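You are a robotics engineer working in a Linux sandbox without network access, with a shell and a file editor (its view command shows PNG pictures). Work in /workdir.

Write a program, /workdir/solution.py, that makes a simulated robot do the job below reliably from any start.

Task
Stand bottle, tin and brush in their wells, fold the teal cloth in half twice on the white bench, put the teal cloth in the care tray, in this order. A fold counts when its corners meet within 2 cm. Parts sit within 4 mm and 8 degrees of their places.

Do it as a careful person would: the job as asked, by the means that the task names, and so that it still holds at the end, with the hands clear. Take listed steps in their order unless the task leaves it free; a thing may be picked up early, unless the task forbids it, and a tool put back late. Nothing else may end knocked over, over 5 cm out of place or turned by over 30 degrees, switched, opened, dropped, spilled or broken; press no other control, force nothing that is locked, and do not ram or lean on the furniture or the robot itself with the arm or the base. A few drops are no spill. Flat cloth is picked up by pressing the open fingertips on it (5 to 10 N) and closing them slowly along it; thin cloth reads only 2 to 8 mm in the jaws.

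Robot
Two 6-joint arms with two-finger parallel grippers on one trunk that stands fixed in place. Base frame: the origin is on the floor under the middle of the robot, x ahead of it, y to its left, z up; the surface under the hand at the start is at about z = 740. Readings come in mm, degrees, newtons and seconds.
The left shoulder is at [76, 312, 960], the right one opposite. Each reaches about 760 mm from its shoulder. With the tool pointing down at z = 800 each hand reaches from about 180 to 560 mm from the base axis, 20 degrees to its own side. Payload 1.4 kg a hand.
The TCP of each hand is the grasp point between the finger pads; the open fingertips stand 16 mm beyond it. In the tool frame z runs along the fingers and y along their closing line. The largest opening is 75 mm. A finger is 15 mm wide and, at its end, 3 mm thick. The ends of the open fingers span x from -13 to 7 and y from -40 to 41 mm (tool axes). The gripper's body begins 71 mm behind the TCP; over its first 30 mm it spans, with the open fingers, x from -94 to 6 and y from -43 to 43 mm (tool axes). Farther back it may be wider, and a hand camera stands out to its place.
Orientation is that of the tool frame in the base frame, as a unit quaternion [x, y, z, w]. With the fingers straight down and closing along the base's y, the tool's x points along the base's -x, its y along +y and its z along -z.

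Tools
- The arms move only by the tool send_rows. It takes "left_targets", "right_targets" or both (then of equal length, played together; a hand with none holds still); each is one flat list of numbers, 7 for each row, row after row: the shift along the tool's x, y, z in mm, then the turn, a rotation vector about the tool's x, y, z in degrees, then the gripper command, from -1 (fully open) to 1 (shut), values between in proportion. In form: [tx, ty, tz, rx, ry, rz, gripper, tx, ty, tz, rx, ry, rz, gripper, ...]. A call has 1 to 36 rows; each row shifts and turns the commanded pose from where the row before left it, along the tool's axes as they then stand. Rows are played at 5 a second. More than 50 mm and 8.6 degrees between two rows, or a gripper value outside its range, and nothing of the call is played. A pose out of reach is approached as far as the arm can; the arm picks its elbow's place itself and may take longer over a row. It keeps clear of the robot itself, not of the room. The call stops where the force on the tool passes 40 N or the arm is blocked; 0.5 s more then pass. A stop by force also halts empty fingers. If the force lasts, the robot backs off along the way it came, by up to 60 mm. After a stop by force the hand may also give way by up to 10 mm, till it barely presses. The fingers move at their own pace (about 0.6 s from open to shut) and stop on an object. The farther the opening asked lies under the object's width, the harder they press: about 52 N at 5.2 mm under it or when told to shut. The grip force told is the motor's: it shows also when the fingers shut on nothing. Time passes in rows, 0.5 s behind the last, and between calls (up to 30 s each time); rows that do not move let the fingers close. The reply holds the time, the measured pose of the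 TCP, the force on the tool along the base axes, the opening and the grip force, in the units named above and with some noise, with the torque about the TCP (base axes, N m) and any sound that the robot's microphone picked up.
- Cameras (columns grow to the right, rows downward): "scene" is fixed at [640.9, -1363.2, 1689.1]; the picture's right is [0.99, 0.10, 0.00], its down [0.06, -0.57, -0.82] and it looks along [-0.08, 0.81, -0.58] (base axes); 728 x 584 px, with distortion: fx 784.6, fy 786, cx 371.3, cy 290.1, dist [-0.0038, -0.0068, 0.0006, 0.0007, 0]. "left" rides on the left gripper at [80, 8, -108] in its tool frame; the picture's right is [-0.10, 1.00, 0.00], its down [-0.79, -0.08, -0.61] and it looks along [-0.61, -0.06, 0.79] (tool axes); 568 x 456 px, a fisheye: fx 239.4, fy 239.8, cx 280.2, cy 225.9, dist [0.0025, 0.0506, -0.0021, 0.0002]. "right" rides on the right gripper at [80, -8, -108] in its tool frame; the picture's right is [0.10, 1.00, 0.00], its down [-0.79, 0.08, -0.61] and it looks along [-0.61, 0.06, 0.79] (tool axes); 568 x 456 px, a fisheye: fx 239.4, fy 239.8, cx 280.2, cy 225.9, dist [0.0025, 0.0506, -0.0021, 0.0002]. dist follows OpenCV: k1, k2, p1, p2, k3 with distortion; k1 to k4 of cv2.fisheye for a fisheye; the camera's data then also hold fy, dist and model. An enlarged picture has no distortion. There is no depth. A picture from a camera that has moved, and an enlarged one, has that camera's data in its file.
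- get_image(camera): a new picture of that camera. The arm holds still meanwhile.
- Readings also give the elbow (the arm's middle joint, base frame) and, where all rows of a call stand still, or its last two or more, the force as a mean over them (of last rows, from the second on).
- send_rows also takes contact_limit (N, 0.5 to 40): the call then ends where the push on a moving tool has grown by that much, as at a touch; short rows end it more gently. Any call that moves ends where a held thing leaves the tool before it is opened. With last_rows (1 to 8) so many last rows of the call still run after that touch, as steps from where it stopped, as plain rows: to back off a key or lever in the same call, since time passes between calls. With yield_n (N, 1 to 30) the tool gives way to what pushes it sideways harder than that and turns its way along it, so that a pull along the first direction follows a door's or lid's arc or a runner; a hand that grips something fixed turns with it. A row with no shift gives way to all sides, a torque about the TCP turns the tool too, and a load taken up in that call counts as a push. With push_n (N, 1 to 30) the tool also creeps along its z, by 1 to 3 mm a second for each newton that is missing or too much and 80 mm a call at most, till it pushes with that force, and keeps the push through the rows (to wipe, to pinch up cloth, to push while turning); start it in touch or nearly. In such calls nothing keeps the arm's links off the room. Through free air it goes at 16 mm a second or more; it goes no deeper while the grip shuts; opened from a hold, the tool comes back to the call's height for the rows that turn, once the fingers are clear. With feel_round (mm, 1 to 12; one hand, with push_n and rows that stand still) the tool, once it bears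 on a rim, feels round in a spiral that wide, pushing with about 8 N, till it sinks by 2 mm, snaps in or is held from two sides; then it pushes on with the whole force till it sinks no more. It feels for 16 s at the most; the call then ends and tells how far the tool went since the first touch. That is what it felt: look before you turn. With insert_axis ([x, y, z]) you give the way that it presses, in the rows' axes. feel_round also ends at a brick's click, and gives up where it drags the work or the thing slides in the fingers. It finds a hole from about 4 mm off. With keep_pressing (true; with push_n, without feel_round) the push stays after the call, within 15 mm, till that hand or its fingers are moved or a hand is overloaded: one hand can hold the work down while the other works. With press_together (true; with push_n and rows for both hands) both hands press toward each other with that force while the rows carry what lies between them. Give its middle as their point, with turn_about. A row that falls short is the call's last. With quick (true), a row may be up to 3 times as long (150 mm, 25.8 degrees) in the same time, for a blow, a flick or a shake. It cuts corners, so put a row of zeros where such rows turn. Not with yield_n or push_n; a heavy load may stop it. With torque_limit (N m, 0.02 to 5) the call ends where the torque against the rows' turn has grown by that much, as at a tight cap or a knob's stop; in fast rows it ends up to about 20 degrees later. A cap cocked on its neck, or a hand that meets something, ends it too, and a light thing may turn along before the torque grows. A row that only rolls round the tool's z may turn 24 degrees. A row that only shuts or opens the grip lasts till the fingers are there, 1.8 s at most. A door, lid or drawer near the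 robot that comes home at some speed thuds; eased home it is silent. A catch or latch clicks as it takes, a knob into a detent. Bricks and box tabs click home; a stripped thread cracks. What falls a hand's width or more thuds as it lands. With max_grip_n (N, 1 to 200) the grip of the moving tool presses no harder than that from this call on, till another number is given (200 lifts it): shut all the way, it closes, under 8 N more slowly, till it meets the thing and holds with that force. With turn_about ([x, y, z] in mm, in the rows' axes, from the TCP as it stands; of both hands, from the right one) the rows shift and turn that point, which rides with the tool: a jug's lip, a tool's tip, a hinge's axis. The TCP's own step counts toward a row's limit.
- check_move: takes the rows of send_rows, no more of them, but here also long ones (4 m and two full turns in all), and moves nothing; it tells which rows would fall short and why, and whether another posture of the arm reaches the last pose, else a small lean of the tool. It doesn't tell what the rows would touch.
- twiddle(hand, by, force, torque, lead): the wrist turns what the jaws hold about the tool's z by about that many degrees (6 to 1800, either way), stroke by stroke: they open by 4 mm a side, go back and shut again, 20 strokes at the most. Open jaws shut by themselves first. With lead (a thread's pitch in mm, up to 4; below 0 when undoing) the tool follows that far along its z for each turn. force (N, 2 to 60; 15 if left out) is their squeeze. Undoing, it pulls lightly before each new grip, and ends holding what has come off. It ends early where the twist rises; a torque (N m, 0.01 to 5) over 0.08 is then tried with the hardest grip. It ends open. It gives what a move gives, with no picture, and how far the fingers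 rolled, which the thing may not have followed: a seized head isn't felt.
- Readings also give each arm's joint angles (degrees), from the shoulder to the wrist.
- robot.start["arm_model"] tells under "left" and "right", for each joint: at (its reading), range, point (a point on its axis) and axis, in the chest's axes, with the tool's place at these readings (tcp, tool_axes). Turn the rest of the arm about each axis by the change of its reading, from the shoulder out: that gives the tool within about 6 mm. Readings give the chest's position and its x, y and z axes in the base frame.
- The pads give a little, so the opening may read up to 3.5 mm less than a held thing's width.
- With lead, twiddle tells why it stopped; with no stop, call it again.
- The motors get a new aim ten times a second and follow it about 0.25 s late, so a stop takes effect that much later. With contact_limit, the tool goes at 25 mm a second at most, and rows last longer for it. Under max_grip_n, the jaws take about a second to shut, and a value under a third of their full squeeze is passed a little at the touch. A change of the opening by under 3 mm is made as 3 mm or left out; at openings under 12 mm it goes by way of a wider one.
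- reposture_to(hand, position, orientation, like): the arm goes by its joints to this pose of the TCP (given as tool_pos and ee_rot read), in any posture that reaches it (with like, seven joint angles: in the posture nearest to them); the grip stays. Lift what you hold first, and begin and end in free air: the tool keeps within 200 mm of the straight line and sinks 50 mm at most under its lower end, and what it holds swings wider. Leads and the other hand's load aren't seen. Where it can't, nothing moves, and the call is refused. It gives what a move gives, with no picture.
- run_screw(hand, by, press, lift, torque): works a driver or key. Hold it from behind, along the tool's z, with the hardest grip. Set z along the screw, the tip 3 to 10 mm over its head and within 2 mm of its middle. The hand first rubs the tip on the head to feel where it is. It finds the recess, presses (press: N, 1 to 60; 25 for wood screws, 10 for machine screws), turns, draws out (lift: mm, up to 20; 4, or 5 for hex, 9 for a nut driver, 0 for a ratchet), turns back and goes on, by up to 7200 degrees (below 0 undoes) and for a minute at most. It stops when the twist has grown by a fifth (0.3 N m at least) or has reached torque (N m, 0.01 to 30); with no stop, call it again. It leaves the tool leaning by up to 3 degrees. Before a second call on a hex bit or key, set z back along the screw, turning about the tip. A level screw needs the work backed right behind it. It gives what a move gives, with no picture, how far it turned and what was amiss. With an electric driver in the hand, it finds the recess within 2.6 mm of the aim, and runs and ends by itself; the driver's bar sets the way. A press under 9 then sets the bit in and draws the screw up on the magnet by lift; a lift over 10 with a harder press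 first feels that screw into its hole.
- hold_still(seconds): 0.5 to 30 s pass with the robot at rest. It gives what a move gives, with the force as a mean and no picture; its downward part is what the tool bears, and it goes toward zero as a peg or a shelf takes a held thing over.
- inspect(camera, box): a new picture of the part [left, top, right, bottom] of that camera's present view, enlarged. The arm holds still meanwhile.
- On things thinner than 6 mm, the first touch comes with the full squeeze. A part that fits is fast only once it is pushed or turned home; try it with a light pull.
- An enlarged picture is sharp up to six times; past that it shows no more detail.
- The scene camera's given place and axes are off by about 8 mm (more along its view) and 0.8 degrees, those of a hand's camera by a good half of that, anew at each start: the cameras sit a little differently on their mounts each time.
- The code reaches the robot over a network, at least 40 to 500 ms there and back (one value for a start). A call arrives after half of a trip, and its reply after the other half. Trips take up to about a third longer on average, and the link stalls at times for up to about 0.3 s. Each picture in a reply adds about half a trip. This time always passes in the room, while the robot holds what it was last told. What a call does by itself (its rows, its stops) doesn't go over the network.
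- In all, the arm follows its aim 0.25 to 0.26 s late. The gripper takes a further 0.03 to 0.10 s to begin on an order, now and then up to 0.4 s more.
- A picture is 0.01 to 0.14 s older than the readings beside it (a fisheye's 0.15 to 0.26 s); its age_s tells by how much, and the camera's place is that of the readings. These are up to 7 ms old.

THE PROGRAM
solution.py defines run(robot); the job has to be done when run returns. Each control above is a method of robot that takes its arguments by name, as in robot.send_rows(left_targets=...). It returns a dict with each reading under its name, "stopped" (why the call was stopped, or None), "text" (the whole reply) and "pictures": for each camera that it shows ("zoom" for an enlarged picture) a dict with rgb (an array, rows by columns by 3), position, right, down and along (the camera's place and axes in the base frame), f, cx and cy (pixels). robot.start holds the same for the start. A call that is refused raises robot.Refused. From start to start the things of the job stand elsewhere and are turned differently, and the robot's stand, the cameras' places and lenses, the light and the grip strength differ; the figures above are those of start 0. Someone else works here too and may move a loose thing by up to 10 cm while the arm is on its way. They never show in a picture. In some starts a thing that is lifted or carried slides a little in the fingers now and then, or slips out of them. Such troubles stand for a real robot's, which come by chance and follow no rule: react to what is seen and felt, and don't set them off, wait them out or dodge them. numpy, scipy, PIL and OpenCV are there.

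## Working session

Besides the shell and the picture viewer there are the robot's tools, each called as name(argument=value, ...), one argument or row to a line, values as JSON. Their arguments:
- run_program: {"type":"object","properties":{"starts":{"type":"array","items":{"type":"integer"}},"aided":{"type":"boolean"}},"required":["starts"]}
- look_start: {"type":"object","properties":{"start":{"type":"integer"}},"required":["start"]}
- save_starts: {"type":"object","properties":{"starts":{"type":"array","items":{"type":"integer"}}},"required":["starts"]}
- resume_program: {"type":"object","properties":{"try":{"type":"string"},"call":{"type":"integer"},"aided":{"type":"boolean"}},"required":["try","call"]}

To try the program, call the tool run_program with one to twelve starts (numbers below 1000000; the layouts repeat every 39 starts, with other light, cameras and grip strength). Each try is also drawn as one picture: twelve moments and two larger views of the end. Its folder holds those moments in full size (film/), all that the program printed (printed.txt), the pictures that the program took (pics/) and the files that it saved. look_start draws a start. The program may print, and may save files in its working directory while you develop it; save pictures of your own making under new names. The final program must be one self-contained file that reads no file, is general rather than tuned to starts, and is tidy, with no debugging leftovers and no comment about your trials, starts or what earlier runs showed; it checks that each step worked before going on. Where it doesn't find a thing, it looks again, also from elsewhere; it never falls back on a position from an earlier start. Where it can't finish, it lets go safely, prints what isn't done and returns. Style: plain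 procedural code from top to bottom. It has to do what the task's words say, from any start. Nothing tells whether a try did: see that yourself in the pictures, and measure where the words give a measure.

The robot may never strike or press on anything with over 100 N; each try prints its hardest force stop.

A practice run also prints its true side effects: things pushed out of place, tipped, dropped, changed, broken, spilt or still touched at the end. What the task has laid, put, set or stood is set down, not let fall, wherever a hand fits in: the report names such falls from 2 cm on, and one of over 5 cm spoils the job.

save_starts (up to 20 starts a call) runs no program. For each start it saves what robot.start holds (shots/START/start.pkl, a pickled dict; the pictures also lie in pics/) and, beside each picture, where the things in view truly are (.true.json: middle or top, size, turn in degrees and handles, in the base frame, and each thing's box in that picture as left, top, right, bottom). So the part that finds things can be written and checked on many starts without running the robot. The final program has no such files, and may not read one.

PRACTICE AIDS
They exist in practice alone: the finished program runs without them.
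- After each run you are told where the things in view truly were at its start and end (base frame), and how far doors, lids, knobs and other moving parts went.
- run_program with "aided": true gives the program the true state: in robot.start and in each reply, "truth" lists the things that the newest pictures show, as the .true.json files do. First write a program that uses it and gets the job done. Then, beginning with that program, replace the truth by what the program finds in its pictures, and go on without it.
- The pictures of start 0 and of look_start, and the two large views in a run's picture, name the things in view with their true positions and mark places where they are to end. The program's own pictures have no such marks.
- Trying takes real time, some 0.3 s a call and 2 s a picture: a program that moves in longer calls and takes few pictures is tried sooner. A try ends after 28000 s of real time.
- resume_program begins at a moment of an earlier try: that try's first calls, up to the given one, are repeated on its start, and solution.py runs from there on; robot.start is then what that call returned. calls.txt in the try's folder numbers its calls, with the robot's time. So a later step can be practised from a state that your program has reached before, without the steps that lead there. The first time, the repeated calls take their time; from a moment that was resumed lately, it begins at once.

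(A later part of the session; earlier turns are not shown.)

```bash
cd /workdir; cat src/f_cloth.py
```

```text
# ---------------------------------------------------------------- measuring the cloth

def outline_in(cam):
    """The points of the cloth's outline that lie against bare bench, and their inward normals."""
    rim, ok = cloth_rim(cam)
    if len(rim) and 'hand' not in cam:
        for name, pose in S['things'].items():
            ok &= sample(cv2.dilate(covers(cam, name, pose), np.ones((15, 15))), project(cam, rim)) == 0
    return rim[ok], np.cross(UP, rim_tangents(rim))[ok]


def edge_line(outline, guess, inward, half, depth=40.0):
    """The straight edge across from guess, as a point on it and its inward normal; None where it doesn't show."""
    points, normals = outline
    side = np.cross(inward, UP)
    a, d = (points - guess) @ side, (points - guess) @ inward
    near = (np.abs(a) < half) & (np.abs(d) < depth) & (normals @ inward > 0.85)
    if near.sum() < max(4, half / 5):
        return None
    fit = least_squares(lambda x: np.r_[x[0] + x[1] * a[near] - d[near], 8 * x[1]], [np.median(d[near]), 0.0], loss=robust(near.sum())).x
    return at(guess + fit[0] * inward, CLOTH_LEVEL), unit(inward - fit[1] * side)


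def crossing(a, b):
    return at(np.linalg.solve([a[1][:2], b[1][:2]], [a[0] @ a[1], b[0] @ b[1]]), CLOTH_LEVEL)


def corner_near(outline, guess, one, other, half):
    """The corner near guess between the edges that have these inward normals, or None."""
    corner = None
    for half, depth in ((half, 40.0), (11.0, 10.0)):
        lines = [edge_line(outline, guess + b * (half + 1), a, half, depth) for a, b in ((one, other), (other, one))]
        if None in lines:
            break
        corner = guess = crossing(*lines)
    return corner


def spot_cloth(robot, rank):
    """Takes the hands out of the way and looks at the cloth. Gives the enlarged picture, or None."""
    park(robot, SIDES, around(S['corners'].mean(0), 200), rank)
    rim = cloth_rim(picture(robot, 'scene'))[0]
    return zoom_on(robot, 'scene', rim, 25.0) if len(rim) > 100 else None


def measure_cloth(robot):
    """Finds the corners (near left, near right, far right, far left) of the cloth as it lies. Gives whether it did."""
    for rank in range(3):
        cam = spot_cloth(robot, rank)
        if cam is None:
            continue
        rim, outline = cloth_rim(cam)[0], outline_in(cam)
        yaw = wrap(cv2.minAreaRect(rim[:, :2].astype(np.float32))[2], 90)
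        lines, unseen = [], 0
        for inward in (along(yaw + a) for a in (0, 90, 180, 270)):
            side = np.cross(inward, UP)
            guess = inward * np.percentile(rim @ inward, 3) + side * (np.min(rim @ side) + np.ptp(rim @ side) / 2)
            lines.append(edge_line(outline, guess, inward, np.ptp(rim @ side) / 2 - 15, 25.0))
            if lines[-1] is None:
                lines[-1], unseen = (guess, inward), unseen + 1
        rough = [crossing(lines[k - 1], lines[k]) for k in range(4)]
        fine = [corner_near(outline, rough[k], lines[k - 1][1], lines[k][1], 25.0) for k in range(4)]
        S['corners'] = np.array([a if b is None else b for a, b in zip(rough, fine)])
        log_cloth('measured', unseen, cam)  #DEV
        if unseen <= 1 or np.ptp(rim, axis=0).max() < 280:
            return True
    return False


def cloth_axes():
    """The directions of the cloth's sides: away from the robot, and to the left."""
    c = S['corners']
    yaw = heading(c[2] + c[3] - c[0] - c[1] + np.cross(c[0] + c[3] - c[1] - c[2], UP))
    return along(yaw), along(yaw + 90)


def count_folds(robot):
    """How often the cloth on the bench is folded in half, by its size; None where that fits none of its shapes."""
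    if measure_cloth(robot):
        for folds, shape in enumerate(([1, 1], [1, 0.5], [0.5, 0.5])):
            excess = side_lengths(S['corners']) - CLOTH_SIDE * np.tile(shape, 2)
            if excess.min() > -30 and np.sort(excess)[2] < 30 and excess.max() < 60:
                return folds
    return None


def bench_edge():
    """How far ahead the bench begins, by the scene camera's last view."""
    cam, nearest = S['scene_view'], min(S['tray'][0] - TRAY_HALF[0], S['corners'][:, 0].min())
    steps = np.arange(nearest - 130, nearest + 12, 2.0)
    grid = np.stack(np.meshgrid(steps, S['tray'][1] + np.arange(-200, 560, 20.0), [BENCH]), -1)[:, :, 0]
    rise = np.median(gaussian_filter1d(sample(colours(cam).mean(2), project(cam, grid)), 1.5, axis=1, order=1), axis=0)
    return steps[np.argmax(rise)] if rise.max() > 0.025 else nearest


# ---------------------------------------------------------------- handling the cloth

def squeeze(side):
    return S['last'][side + '_grasp_force']


def plies(side):
    """About how many layers of cloth the jaws hold."""
    return width(side) / (1.5 - 0.009 * squeeze(side))


def fingertips(side):
    p, R = where(side)
    return p + 16 * R[:, 2]


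def tips_at(point, yaw, pitch=0.0, tilt=0.0):
    """The hand's pose with the lowest corners of its fingers at point."""
    R = tool(yaw, pitch, tilt)
    return point - R @ [np.clip(2.0 * pitch, -7.0, 6.5) - 1.0, 0.0, 16.0], R


def pitch_for(side, point, yaw, tilt=0.0, wish=0.0):
    """The pitch nearest to wish with which the fingertips reach a point, else the one that comes nearest to it."""
    best = -np.inf, 0
    for pitch in sorted(range(-20, 47, 2), key=lambda a: abs(a - wish)):
        pose = tips_at(point, yaw, pitch, tilt)
        room = room_at(side, pose)
        best = max(best, (min(room, joints_for(side, *reading_for(side, pose))[0][2] - 43) if room > 0 else room - 50, pitch))
        if best[0] >= 3:
            break
    return best[1]


def reach_to(side, point, yaw, tilt=0.0, wish=0.0):
    return tips_at(point, yaw, pitch_for(side, point, yaw, tilt, wish), tilt)


def angles_of(R):
    """Yaw, tilt and pitch of a hand with these axes."""
    yaw = wrap(heading(R[:, 1]) - 90)
    return yaw, np.degrees(np.arcsin(R[2, 1])), np.degrees(np.arcsin(R[:, 2] @ along(yaw)))


def carry(robot, tracks, step=16.0, opening=None):
    """Takes the fingertips through their points, each with a yaw and perhaps a tilt and a pitch, which gives way to what their reach asks."""
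    rows = {}
    for s in tracks:
        p, R = true_pose(s, S['aim'][s])
        yaw, tilt, pitch = angles_of(R)
        rows[s] = [np.r_[p - tips_at(np.zeros(3), yaw, pitch, tilt)[0], yaw, tilt, pitch]]
    for there in zip(*tracks.values()):
        there = {s: np.r_[(*point, 0.0, 0.0)][:6] for s, point in zip(tracks, there)}
        n = int(max(max(norm((there[s] - rows[s][-1])[:3]) / step, norm((there[s] - rows[s][-1])[3:5]) / 4) for s in tracks)) + 1
        for s in tracks:
            rows[s] += list(np.linspace(rows[s][-1], there[s], n + 1)[1:])
    goals = {}
    for s in tracks:
        need = np.array([rows[s][0][5]] + [pitch_for(s, row[:3], *row[3:]) for row in rows[s][1:]])
        ease = 3.0 * np.abs(np.subtract.outer(*[np.arange(len(need))] * 2))
        pitches = np.maximum(need - ease, 0).max(1) + np.minimum(need + ease, 0).min(1)
        goals[s] = [tips_at(row[:3], row[3], pitch, row[4]) for row, pitch in zip(rows[s][1:], pitches[1:])]
    move(robot, goals, step=45.0, turn=8.0, opening=opening)
    return {s: poses[-1] for s, poses in goals.items()}


def press(robot, poses, opening, push):
    """Brings the fingertips down on the cloth."""
    set_grip(robot, poses, opening)
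    above = {s: raised(pose, 4) for s, pose in poses.items()}
    move(robot, above, step=15)
    settle(robot, above, 0.7, 3)
    wait(robot, poses, 7, push_n=push)


def lift_off(robot, sides, by):
    """Raises hands that have pressed on something."""
    low = {s: reading(s)[0][2] for s in sides}
    for rise in (24, 12, 12, 12, 12):
        down = {s: rise * UP for s in sides if reading(s)[0][2] < low[s] + 6}
        if down:
            nudge(robot, down, step=8)
    take_up(sides)
    return carry(robot, {s: [(at(fingertips(s), BENCH + by), *angles_of(where(s)[1]))] for s in sides})


def pinch(robot, edges, opening, push, tilt, lead):
    """Presses the fingertips down astride the cloth's edge and closes them along it, the inner one staying where it pins the layers.

    Edges gives for each hand a point of the edge, its inward normal and the hand's yaw."""
    poses = {s: reach_to(s, p + inward * (opening / 2 - 4), yaw, tilt * np.sign(along(yaw + 90) @ inward)) for s, (p, inward, yaw) in edges.items()}
    press(robot, poses, opening, push)
    log('pressed', [(np.round(where(s)[0] - poses[s][0], 1), np.round(vec_of(poses[s][1].T @ where(s)[1]), 1)) for s in edges])  #DEV
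    steps = [*np.linspace(opening, 12, int((opening - 12) / 3.3) + 1)[1:], 0.0]
    play(robot, {s: [(S['aim'][s][0] + inward * ((opening - max(w, 3)) / 2 + lead * k / len(steps)), S['aim'][s][1], grip_for(w))
                     for k, w in enumerate(steps, 1)] for s, (_, inward, _) in edges.items()}, push_n=push)
    for _ in range(2):
        if any(width(s) > 10.5 for s in edges):
            set_grip(robot, edges, 0, 1, push_n=push)
    log('PINCH', [(width(s), squeeze(s), round(plies(s), 1)) for s in edges], [round((fingertips(s) - e[0]) @ e[1], 1) for s, e in edges.items()])  #DEV


def hover(robot, edges, opening):
    """Takes the hands to a little over the edges that they are to pinch. Gives the outline as each sees it, or None where the cloth has moved."""
    set_grip(robot, edges, 75)
    go_to(robot, {s: reach_to(s, p + inward * (opening / 2 - 4) + 45 * UP, yaw) for s, (p, inward, yaw) in edges.items()})
    wait(robot, edges)
    outlines, measured = {s: outline_in(picture(robot, s)) for s in edges}, S['corners'][:, :2].astype(np.float32)
    for s, (points, _) in outlines.items():
        off = [abs(cv2.pointPolygonTest(measured, tuple(p[:2]), True)) for p in points[norm(points - edges[s][0]) < 160]]
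        log('hover', s, len(off), np.percentile(off, [50, 80]) if off else None)  #DEV
        if len(off) < 10 or np.percentile(off, 80) > 20:
            return None
    return outlines


def take_edges(robot, edges, opening, push, lead, least):
    """Pinches the edges, again where a hand has no more than least layers or has jammed. Gives whether all hands hold the cloth."""
    sides = list(edges)
    for tilt in DEV.get('tilts', (1.5, 2.3, 0.7)):
        pinch(robot, edges, opening, push, tilt, lead)
        edges = {s: edge for s, edge in edges.items() if not least < plies(s) < 8}
        if not edges:
            return True
        set_grip(robot, edges, 30, push_n=2)
        lift_off(robot, edges, 45)
        set_grip(robot, edges, 75)
        for s, (p, inward, yaw) in edges.items():
            line = edge_line(outline_in(picture(robot, s)), p, inward, 20.0)
            log('again', line and (line[0] - p) @ inward)  #DEV
            edges[s] = p + inward * min((line[0] - p) @ inward if line else 0, 0), inward, yaw
    set_grip(robot, sides, 75)
    lift_off(robot, sides, 60)
    return False


def slide(robot, shift):
    """Presses on the cloth's leading part and slides it over the bench."""
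    middle = S['corners'].mean(0)
    options = [(s, middle + unit(shift) * lead + [-back, 0, 0]) for lead in (125, 90, 50, 0) for back in (0, 25, 50) for s in SIDES]
    side, point = min(options, key=lambda o: max(10, *(abs(pitch_for(o[0], o[1] + d, 0)) for d in (0, shift))))
    pitch = max(pitch_for(side, point + d, 0) for d in (0, shift))
    pose = tips_at(point, 0, pitch)
    go_to(robot, {side: reach_to(side, point + 45 * UP, 0)})
    press(robot, {side: pose}, 50, 5)
    goal = where(side)[0] + shift
    for _ in range(3):
        if (goal - where(side)[0]) @ unit(shift) > 10:
            nudge(robot, {side: at(goal - where(side)[0], 0)}, step=12, push_n=5)
    lift_off(robot, [side], 60)


def lay_ready(robot):
    """Slides the open cloth clear of the tray and the bench's edge, to where both hands reach it. Gives whether it still lies open."""
    for _ in range(3):
        c, edge = S['corners'], bench_edge()
        S['work'] = np.array([max(470, edge + 178), max(130, S['tray'][1] + TRAY_HALF[1] + 232), BENCH])
        shift = np.array([max(max(255, edge + 25) - c[:2, 0].min(), 0), S['work'][1] - c[:, 1].mean(), 0])
        log('work', edge, S['work'], 'shift', shift)  #DEV
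        if shift[0] < 10 and abs(shift[1]) < 25:
            break
        slide(robot, shift + 3 * unit(shift))
        if count_folds(robot) != 0:
            return False
    return True


def first_fold(robot):
    """Lays the near corners on the far ones with both hands."""
    opening, inset = 40.0, 10.0
    if not lay_ready(robot):
        return
    ahead, left = cloth_axes()

    def edges_at(corners):
        return {s: (corner - SIGN[s] * inset * left, ahead, heading(ahead) - 90 * SIGN[s]) for s, corner in zip(SIDES, corners)}
    outlines = hover(robot, edges_at(S['corners']), opening)
    corners = [corner_near(outlines[s], corner, ahead, -SIGN[s] * left, 22.0) for s, corner in zip(SIDES, S['corners'])] if outlines else [None]
    if any(corner is None for corner in corners):
        return
    log('corners', np.array(corners) - S['corners'][:2])  #DEV
    if not take_edges(robot, edges_at(corners), opening, 9, 1.5, 1.5):
        return
    half = norm(fingertips('left') - fingertips('right')) / 2 - 1
    lift_off(robot, SIDES, 30)
    start = (fingertips('left') + fingertips('right')) / 2
    end = S['work'] + [-250, 0, 120]
    end[0] = min(end[0], start[0] - 10) if start[0] > 235 else end[0]
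    carry(robot, {s: [(p + [0, SIGN[s] * half, 0], -90 * SIGN[s]) for p in (at((start + end) / 2, BENCH + 80), end)] for s in SIDES})
    dev_grips(robot, SIDES)  #DEV
    far = {s: at(end + [255, SIGN[s] * CLOTH_SIDE / 2, 0], CLOTH_LEVEL) for s in SIDES}
    outline = outline_in(zoom_on(robot, 'scene', np.array(list(far.values())), 100.0))
    seen = {s: corner_near(outline, far[s], along(180), along(-90 * SIGN[s]), 35.0) for s in SIDES}
    log_cloth('dragged', seen)  #DEV
    shifts = [seen[s] - far[s] for s in SIDES if seen[s] is not None] or [np.zeros(3)]
    far = {s: far[s] + shifts[0] if seen[s] is None else seen[s] for s in SIDES}

    def way(points, tail=31.0):
        left = unit(far['left'] - far['right'])
        ahead, middle = np.cross(left, UP), at(far['left'] + far['right'], 2 * BENCH) / 2
        return {s: [(middle + (a - tail) * ahead + SIGN[s] * half * left + h * UP, heading(ahead) - 90 * SIGN[s]) for a, h in points] for s in SIDES}
    carry(robot, way([(-155, 130), (-92, 94), (-38, 46)]))
    for s in SIDES:
        seen = corner_near(outline_in(picture(robot, s)), far[s], along(180), along(-90 * SIGN[s]), 18.0)
        log('far corner', s, None if seen is None else seen - far[s])  #DEV
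        far[s] = seen if seen is not None and norm(seen - far[s]) < 25 else far[s]
    log_cloth('near the end', far)  #DEV
    settle(robot, carry(robot, way([(-8, 15), (0, 7)])), 1.5, 2)
    log('release', [fingertips(s) for s in SIDES], [width(s) for s in SIDES])  #DEV
    set_grip(robot, SIDES, 24)
    carry(robot, way([(2, 9), (2, 55)], 0.0), 6.0)
    dev_grips(robot, SIDES)  #DEV


def second_fold(robot):
    """Lays the right end of the folded cloth on its left end."""
    side, across, opening = 'left', 82.0, 46.0
    ahead, left = cloth_axes()
    yaw, c = heading(ahead), S['corners']
    point = c[2] - across * ahead
    outlines = hover(robot, {side: (point, left, yaw)}, opening)
    line = outlines and edge_line(outlines[side], point, left, 20.0)
    if not line:
        return
    log('edge', line[0] - point)  #DEV
    if not take_edges(robot, {side: (line[0], left, yaw)}, opening, 10, 10.0, 3.7):
        return
    lift_off(robot, [side], 25)
    drag = max(c[3][1] - max(185, S['tray'][1] + TRAY_HALF[1] + 390), 10)
    end = at(c[3] - across * ahead - drag * left, BENCH)
    carry(robot, {side: [(end - 290 * left + 45 * UP, yaw), (end - 260 * left + 70 * UP, yaw)]})
    dev_grips(robot, [side])  #DEV
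    carry(robot, {side: [(end - (155 + opening - 10) * left + 80 * UP, yaw)]})
    cam = picture(robot, side)
    corner = corner_near(outline_in(cam), end + across * ahead, -ahead, -left, 30.0)
    line = edge_line(outline_in(cam), end, -left, 70.0)
    log_cloth('dragged2', corner, line, end + across * ahead)  #DEV
    if corner is not None and line is not None:
        corner = on_level(cam, project(cam, corner), BENCH + 9)
        left = -line[1]
        ahead = np.cross(left, UP)
        end, yaw = at(corner - across * ahead, BENCH), heading(ahead)
    settle(robot, carry(robot, {side: [(end + (a - opening + 10) * left + h * UP, yaw) for a, h in ((-85, 65), (-29, 40), (-4, 19), (0, 11))]}), 1.5, 2)
    log('release', fingertips(side), width(side))  #DEV
    snap(robot, end - 86 * left, 130)  #DEV
    set_grip(robot, [side], 24)
    carry(robot, {side: [(end + 8 * left + 12 * UP, yaw), (end + 8 * left + 60 * UP, yaw)]}, 6.0)
    dev_top(robot, side, end - 60 * left, yaw)  #DEV


def stow_way(start):
    """The fingertips' points and tilts from start over the tray's wall and along the middle of the cloth's place."""
    wall = TRAY_HALF[1]
    aside, run = (start - in_tray(S['tray'], [-34, wall, 0])) @ rotv([0, 0, S['tray'][2]])[:, :2]
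    way = [(0.9, wall + run - 15, 20, 55), (0.4, wall + run - 65, 40, 45), (0, wall + 0.3 * run, 50, 45), (0, wall + 10, 59, 45),
           (0, 40, 59, 45), (0, -20, 54, 45), (0, -64, 44, 45), (0, -64, 17, 45)]
    return [(in_tray(S['tray'], [-34 + share * aside, across, height]), tilt) for share, across, height, tilt in way]


def scoop(robot, side, point, yaw, inward, opening=30.0):
    """Slides the lower finger of the tilted hand under a crease and shuts the jaws on all its layers."""
    R = tool(yaw, 0, 62)
    pose = at(point, BENCH) - 14 * inward - R @ [-1.0, -opening / 2 - 3.5, 16.0], R
    set_grip(robot, [side], opening)
    move(robot, {side: [raised(pose, 40), raised(pose, 6)]})
    settle(robot, {side: raised(pose, 4)}, 0.7, 3)
    nudge(robot, {side: -9 * UP}, step=3)
    nudge(robot, {side: 36 * inward}, step=4)
    p, R = S['aim'][side]
    play(robot, {side: [(p - R[:, 1] * (opening - max(w, 6)) / 2, R, grip_for(w)) for w in (25, 20, 15, 11, 0, 0)]})
    take_up([side])
    log('PINCH', [(width(side), squeeze(side), round(plies(side), 1))], [round((fingertips(side) - point) @ inward, 1)])  #DEV


def stow_cloth(robot):
    """Draws the folded cloth by its last crease over the tray's wall into the tray."""
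    side = 'right'
    if not find_tray(robot):
        return
    ahead, left = cloth_axes()
    yaw, turn, c = heading(ahead), S['tray'][2], S['corners']
    point = (c[1] + c[2]) / 2

    def merit(skew):
        gap, room = way_gap(side, [tips_at(p, turn - skew, 0, tilt) for p, tilt in [(point + 14 * UP, 62)] + stow_way(point + 20 * left)], 8)
        return min(gap - 14, room - 12, 0) - 0.01 * skew
    skew = max(range(0, 36, 5), key=merit)
    log('STOW pitch', skew, merit(skew), point)  #DEV
    outlines = hover(robot, {side: (point, left, yaw)}, 30.0)
    line = outlines and edge_line(outlines[side], point, left, 20.0)
    if not line:
        return
    log('edge', line[0] - point)  #DEV
    scoop(robot, side, line[0], yaw - skew, left)
    if plies(side) > 2.5:
        carry(robot, {side: [(p, turn - skew, tilt) for p, tilt in stow_way(fingertips(side))]}, 14.0)
    snap(robot, at(S['tray'], BENCH), 160)  #DEV
    set_grip(robot, [side], 24)
    out = fingertips(side) - 22 * along(turn + 90) + 16 * UP
    carry(robot, {side: [(out, turn - skew, 40), (at(out, BENCH + 90) - 10 * along(turn + 90), turn - skew, 20)]})
    S['corners'] = S['corners'] + in_tray(S['tray'], [-34, 0, 0]) - at(c.mean(0), BENCH)


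def lies_in_tray(robot):
    """Whether the folded cloth lies inside the walls of its place in the tray."""
    for rank in range(2):
        cam = spot_cloth(robot, rank)
        if cam is not None:
            rim = (on_level(cam, project(cam, cloth_rim(cam)[0]), BENCH + 12) - in_tray(S['tray'], [-34, 0, 0])) @ rotv([0, 0, S['tray'][2]])
            log_cloth('end', cam)  #DEV
            log('INTRAY', rim.min(0)[:2], rim.max(0)[:2], round(wrap(cv2.minAreaRect(rim[:, :2].astype(np.float32))[2], 90)))  #DEV
            if np.abs(rim[:, :2]).max() < 116 and np.ptp(rim[:, :2], axis=0).min() > 140:
                return True
    return False


def fold_and_stow(robot):
    """Folds the cloth twice and lays it in the tray, measuring it after each step. Gives how many of these steps are done."""
    steps, attempts, done = (first_fold, second_fold, stow_cloth), [0, 0, 0], 0
    folds = count_folds(robot)
    while folds is not None and attempts[folds] < 3:
        done = folds
        steps[folds](robot)
        attempts[folds] += 1
        if folds == 2 and lies_in_tray(robot):
            return 3
        folds = count_folds(robot)
    return done
```

```bash
cd /workdir; ls runs | tail -14; cat dev/cl.sh; dev/cl.sh runs/038_start26 | cut -c1-260 | head -90
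```

```text
037_start87
037_start9
038_start1
038_start11
038_start12
038_start14
038_start15
038_start17
038_start19
038_start24
038_start26
038_start32
038_start38
038_start7
#!/bin/bash
# short cloth log of a run folder
grep -vE "^  #[0-9]+ (t[0-9.]+ [lr] n[0-9]+ p.*[0-9}] +$|picture)|FIT|^spot|learn|^pressed" $1/log.txt | sed -n '/^measured/,$p' | sed 's/np.float64//g; s/array//g; s/  */ /g' | cut -c1-${2:-200}
measured 0 [[368, 201], [404, -140], [745, -112], [708, 229]] [343.9 341.8 343.4 341.4]
 TRUE [[369, 201, 741], [404, -141, 741], [745, -112, 741], [709, 229, 741]] top 742.0 open 1.0 d03 342 d12 342 d01 343 d23 343 d02 489 d13 480
work 326.78309760971746 [504.8 130. 740. ] shift [ 0. 85.6 0. ]
measured 0 [[374, 297], [387, -44], [729, -36], [711, 307]] [342.2 341.9 344. 337.1]
 TRUE [[374, 298, 741], [388, -44, 741], [729, -35, 741], [711, 308, 741]] top 742.0 open 1.0 d03 337 d12 341 d01 342 d23 343 d02 487 d13 477
work 328.07523397257523 [506.1 130. 740. ] shift [ 0. -1.1 0. ]
hover left 165 [ 4. 10.]
hover right 164 [3.1 7.4]
corners [[-0.3 2.2 0. ]
 [-0.7 1.9 0. ]]
PINCH [(2.7, 7.6, 1.9), (2.5, 8.7, 1.8)] [(41.3), (36.0)]
dragged {'left': ([506.3, 305.1, 741.5]), 'right': ([523.8, -38.7, 741.5])}
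 TRUE [[258, 290, 863], [258, -31, 868], [524, -38, 741], [506, 306, 741]] top 877.0 open 0.83 d03 277 d12 295 d01 321 d23 344 d02 440 d13 437
far corner left [-4.7 2.3 0. ]
far corner right [2.4 0.4 0. ]
near the end {'left': ([501.7, 307.4, 741.5]), 'right': ([526.1, -38.3, 741.5])}
 TRUE [[437, 290, 789], [453, -24, 800], [526, -38, 741], [501, 305, 741]] top 808.0 open 0.54 d03 81 d12 95 d01 314 d23 344 d02 343 d13 337
release [([471.9, 292.4, 746.9]), ([494.6, -20.2, 748.8])] [2.7, 2.5]
measured 0 [[336, 312], [356, -51], [528, -37], [501, 305]] [364.7 172.9 344.5 164.3]
 TRUE [[501, 295, 753], [510, -29, 747], [529, -37, 741], [501, 305, 741]] top 760.0 open 0.54 d03 16 d12 21 d01 324 d23 343 d02 333 d13 334
hover left 196 [1.9 2.6]
edge [ 0.1 -2.1 0. ]
PINCH [(4.7, 57.3, 4.8)] [(26.5)]
dragged2 [522.4 242.6 741.5] (([422.7, 235.5, 741.5]), ([ 0., -1., 0.])) [505.6 220. 740. ]
 TRUE [[512, 233, 753], [484, 17, 840], [490, -1, 797], [513, 243, 741]] top 847.0 open 0.38 d03 16 d12 47 d01 234 d23 251 d02 238 d13 248
release [435.1 198. 751.5] 4.7
measured 1 [[350, 249], [340, 79], [524, 92], [501, 260]] [171. 184. 169.6 151.4]
 TRUE [[515, 233, 746], [486, 244, 751], [503, 242, 756], [511, 243, 741]] top 782.0 open 0.26 d03 12 d12 18 d01 32 d23 17 d02 18 d13 27
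find_tray 0 [ 528. -281.6 0.8] 93 138
STOW pitch 10 -0.1 [432.5 86.1 741.5]
hover right 119 [ 9.9 11.8]
edge [ 0.6 -10.1 0. ]
PINCH [(3.4, 57.6, 3.5)] [(28.3)]
end
 TRUE [[573, -213, 750], [548, -208, 754], [566, -212, 756], [570, -205, 745]] top 779.0 open 0.26 d03 10 d12 19 d01 26 d23 13 d02 9 d13 24
INTRAY [-101.8 -81.2] [ 80.7 107.5] -1
real time 815.9846241474152
```

```bash
cd /workdir; cat dev/lib.py; cat dev/save.py; cat dev/m21.py; cat dev/a23.py; cat dev/ed.py
```

```text
import glob,os,json
_cwd=os.getcwd(); os.makedirs('/tmp/w',exist_ok=True); _src=''.join(open(f).read() for f in sorted(glob.glob('/workdir/src/[a-y]_*.py'))); os.chdir('/tmp/w'); open('/tmp/w/all.py','w').write(_src); exec(compile(_src,'/tmp/w/all.py','exec')); os.chdir(_cwd)
np.set_printoptions(suppress=True,precision=1,linewidth=200)
def load_run(d):
    D=pickle.load(open(d+'/dev.pkl','rb')); files=sorted(f for f in glob.glob(d+'/pics/*.png') if not os.path.basename(f).startswith('000'))
    out=[]
    for (n,name,cam,tr),f in zip(D['pics'],files):
        cam=dict(cam); cam['rgb']=cv2.imread(f)[:,:,::-1].copy(); cam['n']=n; cam['name']=name; cam['truth']=tr; cam['file']=f
        if 'model' not in cam and name!='scene' and 'white' not in cam: cam['white']=white_of([c for c in out if c['name']==name and 'model' in c][-1])
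        out.append(cam)
    return out,D['S']
def show(ims,cols=3,w=500,name='/workdir/dev/last.png'):
    DEV['snaps']=ims; sheet(cols,w,name)
def dots(im,uv,col=(255,0,0),r=1.0):
    for u,v in np.asarray(uv).reshape(-1,2):
        if abs(u)<1e4 and abs(v)<1e4: cv2.circle(im,(int(u*16),int(v*16)),int(r*16),col,-1,16,4)
    return im
import sys,glob,pickle,base64
out={}
for d in glob.glob(f'/workdir/runs/{sys.argv[1]}_start*'):
    try: S=pickle.load(open(d+'/dev.pkl','rb'))['S']
    except Exception as e: print(d,e); continue
    out[int(d.split('start')[1])]={k:S[k] for k in ('errors','tray','scene_error','things','corners','seated','work','bench_edge') if k in S}
open('/workdir/dev/saved.py','w').write("\n\nimport base64\nSAVED = pickle.loads(base64.b64decode(%r))\n"%base64.b64encode(pickle.dumps(out)))


def run(robot):
    import os, re
    n = int(re.search(r'start(\d+)', os.getcwd()).group(1)); k = n // 39; j = [9, 22, 31, 35].index(n % 39)
    V = [(-1.5, 1.5), (0, 1.5), (1, 1.5), (0, 10), (1.5, 10), (2.5, 14)]
    try:
        begin(robot)
        assert get_bearings(robot)
        log_cloth('surveyed')
        assert count_folds(robot) == 0
        first_fold(robot, 0)
        assert count_folds(robot) == 1
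        DEV['snaps'] = DEV['snaps'][-1:]
        side = 'left'
        for trial, (end, across) in enumerate([(2, 84), (3, 84), (2, 40), (3, 40)]):
            v = (3 * (trial % 2) + trial // 2 + 3 * j + k) % 6
            ahead, left = cloth_axes()
            inward = left if end == 2 else -left
            point = S['corners'][end] - across * ahead
            for again in range(2):
                set_grip(robot, [side], 75)
                go_to(robot, {side: reach_to(side, point + inward * 19 + 45 * UP, heading(ahead))})
                wait(robot, [side])
                line = edge_line(outline_in(picture(robot, side)), point, inward, 20.0)
                if not line:
                    log('TRIAL none'); break
                pinch(robot, {side: (line[0], inward, heading(ahead))}, 46, 10, *V[v])
                got = round(plies(side), 1)
                log('TRIAL', end, across, V[v], again, got, round((fingertips(side) - line[0]) @ inward))
                set_grip(robot, [side], 30, push_n=2)
                lift_off(robot, [side], 45)
                if 3.7 < got < 8: break
                dev_grips(robot, [side])
            if trial % 2: measure_cloth(robot)
    finally:
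        finish_dev()
import sys,glob,re,ast,numpy as np
for d in sorted(glob.glob(f'/workdir/runs/{sys.argv[1]}_start*'),key=lambda d:(int(d.split('start')[1])%39,int(d.split('start')[1]))):
    L=open(d+'/log.txt').read().replace('np.float64','').split('\n')
    out=[d.split('_')[-1]]
    for i,l in enumerate(L):
        if l.startswith('PINCH'): out.append('P'+re.sub(r'[\[\] ]','',l[5:].split(')] [')[0])+')')
        if l.startswith(('INTRAY','STOW')): out.append(l.replace('STOW pitch','p').split('[')[0][:5] if l[0]=='S' else l)
        if l.startswith('PAR'): out.append('\n     '+l)
        if l.startswith(('measured','end')) and i+1<len(L) and 'TRUE' in L[i+1]:
            c=np.array(ast.literal_eval(L[i+1].split('TRUE')[1].split('top')[0].strip()))
            D=np.linalg.norm(c[:,None]-c[None],axis=2)
            if D[0,3]>200: continue
            if D[0,1]>200: out.append(f"F1 c0-c3{(c[0]-c[3]).tolist()} c1-c2{(c[1]-c[2]).tolist()}".replace(', ',','))
            else: out.append(f"{'END' if l.startswith('end') else 'F2'} {(c[:3,:2]-c[3,:2]).tolist()} max {D.max():.0f}".replace(', ',','))
        if 'stopped' in l or 'TEXT' in l: out.append('!'+l.split('stopped')[-1][:60] if 'stopped' in l else '!'+l[12:90])
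    print(' '.join(out))
def edit(path,pairs):
    s=open(path).read()
    for a,b in pairs:
        assert a in s, a
        s=s.replace(a,b,1)
    open(path,'w').write(s)
```

```bash
cd /workdir; sed -n '/^work 328/,/^hover left 196/p' runs/038_start26/log.txt | cut -c1-190 | sed 's/np.float64//g; s/array//g; s/  */ /g'
```

```text
work 328.07523397257523 [506.1 130. 740. ] shift [ 0. -1.1 0. ]
 #256 t292.1 l n1 p[323.8 301.3 997.7] d[ 2.9 1.2 -1.4] dR[ 0.5 -0.2 0.2] F[1.6 0.1 2.6] w75.1 g0.0 
 #256 t292.1 r n1 p[ 321.8 -297.9 999.8] d[ 1.2 1.4 -0.3] dR[-0.2 0.4 0.1] F[ 1.7 -0.5 0.6] w75.1 g0.1 
 #257 t296.2 l n17 p[390.9 292.9 806.8] d[0.8 3.6 4.3] dR[ 0.4 -0.2 0.1] F[-2.4 -0.5 2.9] w75.1 g0.0 
 #257 t296.2 r n17 p[404.8 -35. 802.2] d[ 1.7 -0.3 -0.3] dR[ 0.1 -0.3 -0.3] F[4.2 2.6 0.3] w75.1 g0.1 
 #258 t297.0 l n1 p[390.8 292.8 807. ] d[0.4 2.4 3.2] dR[ 0.3 -0.2 0.1] F[-0.9 -0.2 1. ] w75.1 g0.0 
 #258 t297.0 r n1 p[404.2 -34.6 802.2] d[ 0.6 0.2 -0.2] dR[ 0.1 -0.1 -0.1] F[0.6 0.6 0. ] w75.1 g0.0 
 #259 picture left 
 #260 picture right 
hover left 165 [ 4. 10.]
hover right 164 [3.1 7.4]
corners [[-0.3 2.2 0. ]
 [-0.7 1.9 0. ]]
 #261 t298.4 l n1 p[390.7 292.9 807. ] d[0.3 2.5 3.2] dR[ 0.4 -0.1 -0.2] F[-0.8 -1.5 -0.5] w40.0 g0.1 
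 #261 t298.4 r n1 p[404. -34.7 801.1] d[ 0.4 0.1 -1.3] dR[-0.2 0.2 -0.1] F[-0.9 -1.4 0.9] w40.0 g0.1 
 #262 t299.7 l n3 p[388.8 294.9 763. ] d[-0.6 3.4 1.5] dR[0.5 0.1 0.1] F[-5.5 -0.3 2.1] w40.0 g0.1 
 #262 t299.7 r n3 p[402.7 -31.7 761.1] d[ 0.8 1.1 -0.3] dR[ 0.3 0.1 -0.1] F[1. 0.1 2.4] w40.0 g0.0 
 #263 t300.6 l n1 p[388.1 292.8 761.5] d[-1.8 4.2 1.4] dR[ 0.7 -0.2 0.2] F[1.2 0.3 0.8] w40.0 g0.1 
 #263 t300.6 r n1 p[402.7 -32.6 761.2] d[ 1.3 1.2 -0.6] dR[ 0.1 0. -0.1] F[ 0.2 -0.4 0.4] w40.0 g0.0 
 #264 t301.4 l n1 p[388.6 292. 760.6] d[-2.4 4.5 0.4] dR[ 0.6 -0.1 0.1] F[-2. 0.8 0.3] w40.0 g0.1 
 #264 t301.4 r n1 p[400.5 -34. 759.6] d[-0.4 -0. -2.5] dR[-0.2 0.3 -0.1] F[ 1.6 1.7 -0.2] w40.0 g0.1 
 #265 t302.2 l n1 p[389.7 291.3 761.5] d[-2. 4.2 0.6] dR[ 0.6 -0.2 0.1] F[-3.4 1.2 1.2] w40.0 g0.1 
 #265 t302.2 r n1 p[401.4 -33.8 759.1] d[-0.8 -0.8 -4.7] dR[-0.2 0.3 -0.1] F[ 4.4 2.5 -0.7] w40.0 g0.1 
 #266 t304.2 l n7 p[389.8 291.5 754.7] d[-2. 4.4 -6.3] dR[0.9 0.1 0.2] F[-4.8 0.6 8.9] w39.8 g0.1 {'push_n': 9} 
 #266 t304.2 r n7 p[402.1 -32.4 756.9] d[-0.1 0.6 -6.9] dR[-0.4 0. -0.2] F[-2.9 -0.9 6. ] w40.0 g0.0 {'push_n': 9} 
pressed [(([ 0.1, -0. , -2.8]), ([ 0.3, 0.3, -0.1])), (([ 0. , 0.4, -0.6]), ([0.3, 0.2, 0.1]))]
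 #267 t307.1 l n9 p[414.8 292.9 754.1] d[ 5. 0.3 -0.4] dR[ 0.7 -0.8 -0.1] F[-4.8 -1. 11.2] w2.7 g7.6 {'push_n': 9} 
 #267 t307.1 r n9 p[421.5 -27.8 757. ] d[-0.3 3.3 -0.1] dR[-0.6 -0.9 0.1] F[-3.5 -1.7 9.9] w2.5 g8.7 {'push_n': 9} 
PINCH [(2.7, 7.6, 1.9), (2.5, 8.7, 1.8)] [(41.3), (36.0)]
 #268 t308.4 l n3 p[411.9 293.1 757.3] d[ -2.9 0.3 -21.1] dR[-0.2 1.1 -0.1] F[ 0.6 -1.2 -1.5] w2.7 g7.6 
 #268 t308.4 r n3 p[421.8 -28. 758.8] d[ 0.3 -0.2 -22.2] dR[-0. 0.2 0. ] F[0.8 0.7 2.4] w2.5 g8.5 
 #269 t309.4 l n2 p[411. 292.4 768.4] d[ -3.7 -0.4 -22. ] dR[-0.4 1.1 -0.1] F[-0.1 -0.8 -1. ] w2.7 g7.5 
 #269 t309.4 r n2 p[420.4 -29.2 760.5] d[ -1.2 -1.4 -32.4] dR[0.2 0.9 0. ] F[ 1.2 2.7 -0.9] w2.5 g8.8 
 #270 t310.4 r n2 p[421.1 -29.6 770.7] d[ 0.7 -0.4 -1.8] dR[-0.2 0.2 -0.1] F[ 0.4 0.3 -1.1] w2.5 g8.4 
 #271 t311.4 l n2 p[411.6 293. 788.5] d[ 0.7 -0.5 2.4] dR[-0.2 0.1 0.2] F[-1. -0.6 -2.7] w2.7 g7.5 
 #271 t311.4 r n2 p[420.8 -30.8 787.4] d[-0.3 0.1 1.5] dR[0.5 0.1 0.1] F[-6.5 -3.8 0.2] w2.5 g8.4 
 #272 t314.7 l n13 p[258.1 288.2 878.6] d[ 2.3 -2.4 2.7] dR[-1. -0.1 0. ] F[ 5. -2. 0.1] w2.7 g7.3 
 #272 t314.7 r n13 p[259.1 -32.4 878.2] d[ 3.2 -1.7 2.3] dR[1.1 0. 0.7] F[ 5. 5.3 -0.1] w2.5 g8.5 
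 #273 picture left zoom
 #274 picture right zoom
 #275 picture scene zoom
dragged {'left': ([506.3, 305.1, 741.5]), 'right': ([523.8, -38.7, 741.5])}
 TRUE [[258, 290, 863], [258, -31, 868], [524, -38, 741], [506, 306, 741]] top 877.0 open 0.83 d03 277 d12 295 d01 321 d23 344 d02 440 d13 437
 #276 t319.1 l n16 p[438. 288.6 804.1] d[ 0.2 -1.6 2.2] dR[-0.8 -0.3 -0.3] F[-6.2 0.1 1.3] w2.7 g7.8 
 #276 t319.1 r n16 p[454.9 -28. 809.4] d[ 0.9 -2.1 7. ] dR[ 0.4 -0.3 0.2] F[-6.2 -4.7 0.4] w2.5 g8.3 
 #277 picture left 
far corner left [-4.7 2.3 0. ]
 #278 picture right 
far corner right [2.4 0.4 0. ]
near the end {'left': ([501.7, 307.4, 741.5]), 'right': ([526.1, -38.3, 741.5])}
 TRUE [[437, 290, 789], [453, -24, 800], [526, -38, 741], [501, 305, 741]] top 808.0 open 0.54 d03 81 d12 95 d01 314 d23 344 d02 343 d13 337
 #279 t321.0 l n4 p[470.2 290.6 767.2] d[-1.3 -2. 4.3] dR[-0.6 -0.2 -0.4] F[-4.3 0. 0.1] w2.7 g7.4 
 #279 t321.0 r n4 p[493.9 -26.4 771.6] d[-0.2 0.2 7.8] dR[ 0.7 -0.4 0.3] F[4.4 3. 1.3] w2.5 g9.1 
 #280 t321.8 l n1 p[471.9 292.7 762.7] d[-0.6 -1.5 3.4] dR[-0.8 -0.3 -0.6] F[-3.3 0.3 0.3] w2.7 g7.9 
 #280 t321.8 r n1 p[495.1 -25.1 764.4] d[0.8 1.7 7.2] dR[ 0.8 -0.2 0.3] F[-5.9 -2.7 0.9] w2.5 g8.1 
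 #281 t322.6 r n1 p[494.9 -25.2 764. ] d[1.4 2.8 7.3] dR[ 1.1 -0.1 0.5] F[10.6 5.6 -1.1] w2.5 g8.1 
release [([471.9, 292.4, 746.9]), ([494.6, -20.2, 748.8])] [2.7, 2.5]
 #282 t328.2 l n1 p[472.6 292.4 763.7] d[ 0.1 -1.9 4.4] dR[-0.6 -0.4 -0.3] F[-2. 0. 0.1] w23.8 g0.1 
 #282 t328.2 r n1 p[494. -26.7 761.5] d[0.4 1.4 4.7] dR[0.7 0. 0.4] F[2.2 1.3 0.3] w24.5 g0.0 
 #283 t331.9 l n14 p[503.2 294.9 809.7] d[-1.2 0. -1.4] dR[-0.4 0.2 0.1] F[ 1.6 -0.4 -1.2] w23.8 g0.0 
 #283 t331.9 r n14 p[526.1 -30.8 807. ] d[-1.5 -0.7 -4. ] dR[-0.1 0.8 0.2] F[-10.2 -2.1 -1.1] w24.5 g0.0 
 #284 picture left zoom
 #285 picture right zoom
 #286 t336.1 l n16 p[ 320.4 302.6 1001.4] d[0.6 2.9 1.3] dR[-0.6 0.2 -0.3] F[2.4 0.1 0.8] w23.8 g0.1 
 #286 t336.1 r n16 p[ 323.3 -301.7 1003. ] d[ 3.4 -1.9 3.1] dR[ 0.9 -0.1 0.5] F[ 4. -0.3 1.6] w24.5 g0.1 
 #287 picture scene 
 #288 picture scene zoom
measured 0 [[336, 312], [356, -51], [528, -37], [501, 305]] [364.7 172.9 344.5 164.3]
 TRUE [[501, 295, 753], [510, -29, 747], [529, -37, 741], [501, 305, 741]] top 760.0 open 0.54 d03 16 d12 21 d01 324 d23 343 d02 333 d13 334
 #289 t337.8 l n1 p[ 320.2 302.3 1001.4] d[0.2 1.7 1. ] dR[-0.4 -0. -0.2] F[2.7 0.9 2.4] w75.1 g0.0 
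 #290 t342.2 l n18 p[448.7 -23.2 810.8] d[ 0.6 -0.4 7.8] dR[-0.8 -0.4 -0.1] F[-11.6 7.5 -0.3] w75.1 g0.1 
 #291 t343.0 l n1 p[448.4 -23.5 810.4] d[ 0.1 -0.6 5.1] dR[-0.5 -0.3 -0.1] F[-2.6 2.7 -0.2] w75.1 g0.1 
 #292 picture left 
hover left 196 [1.9 2.6]
```

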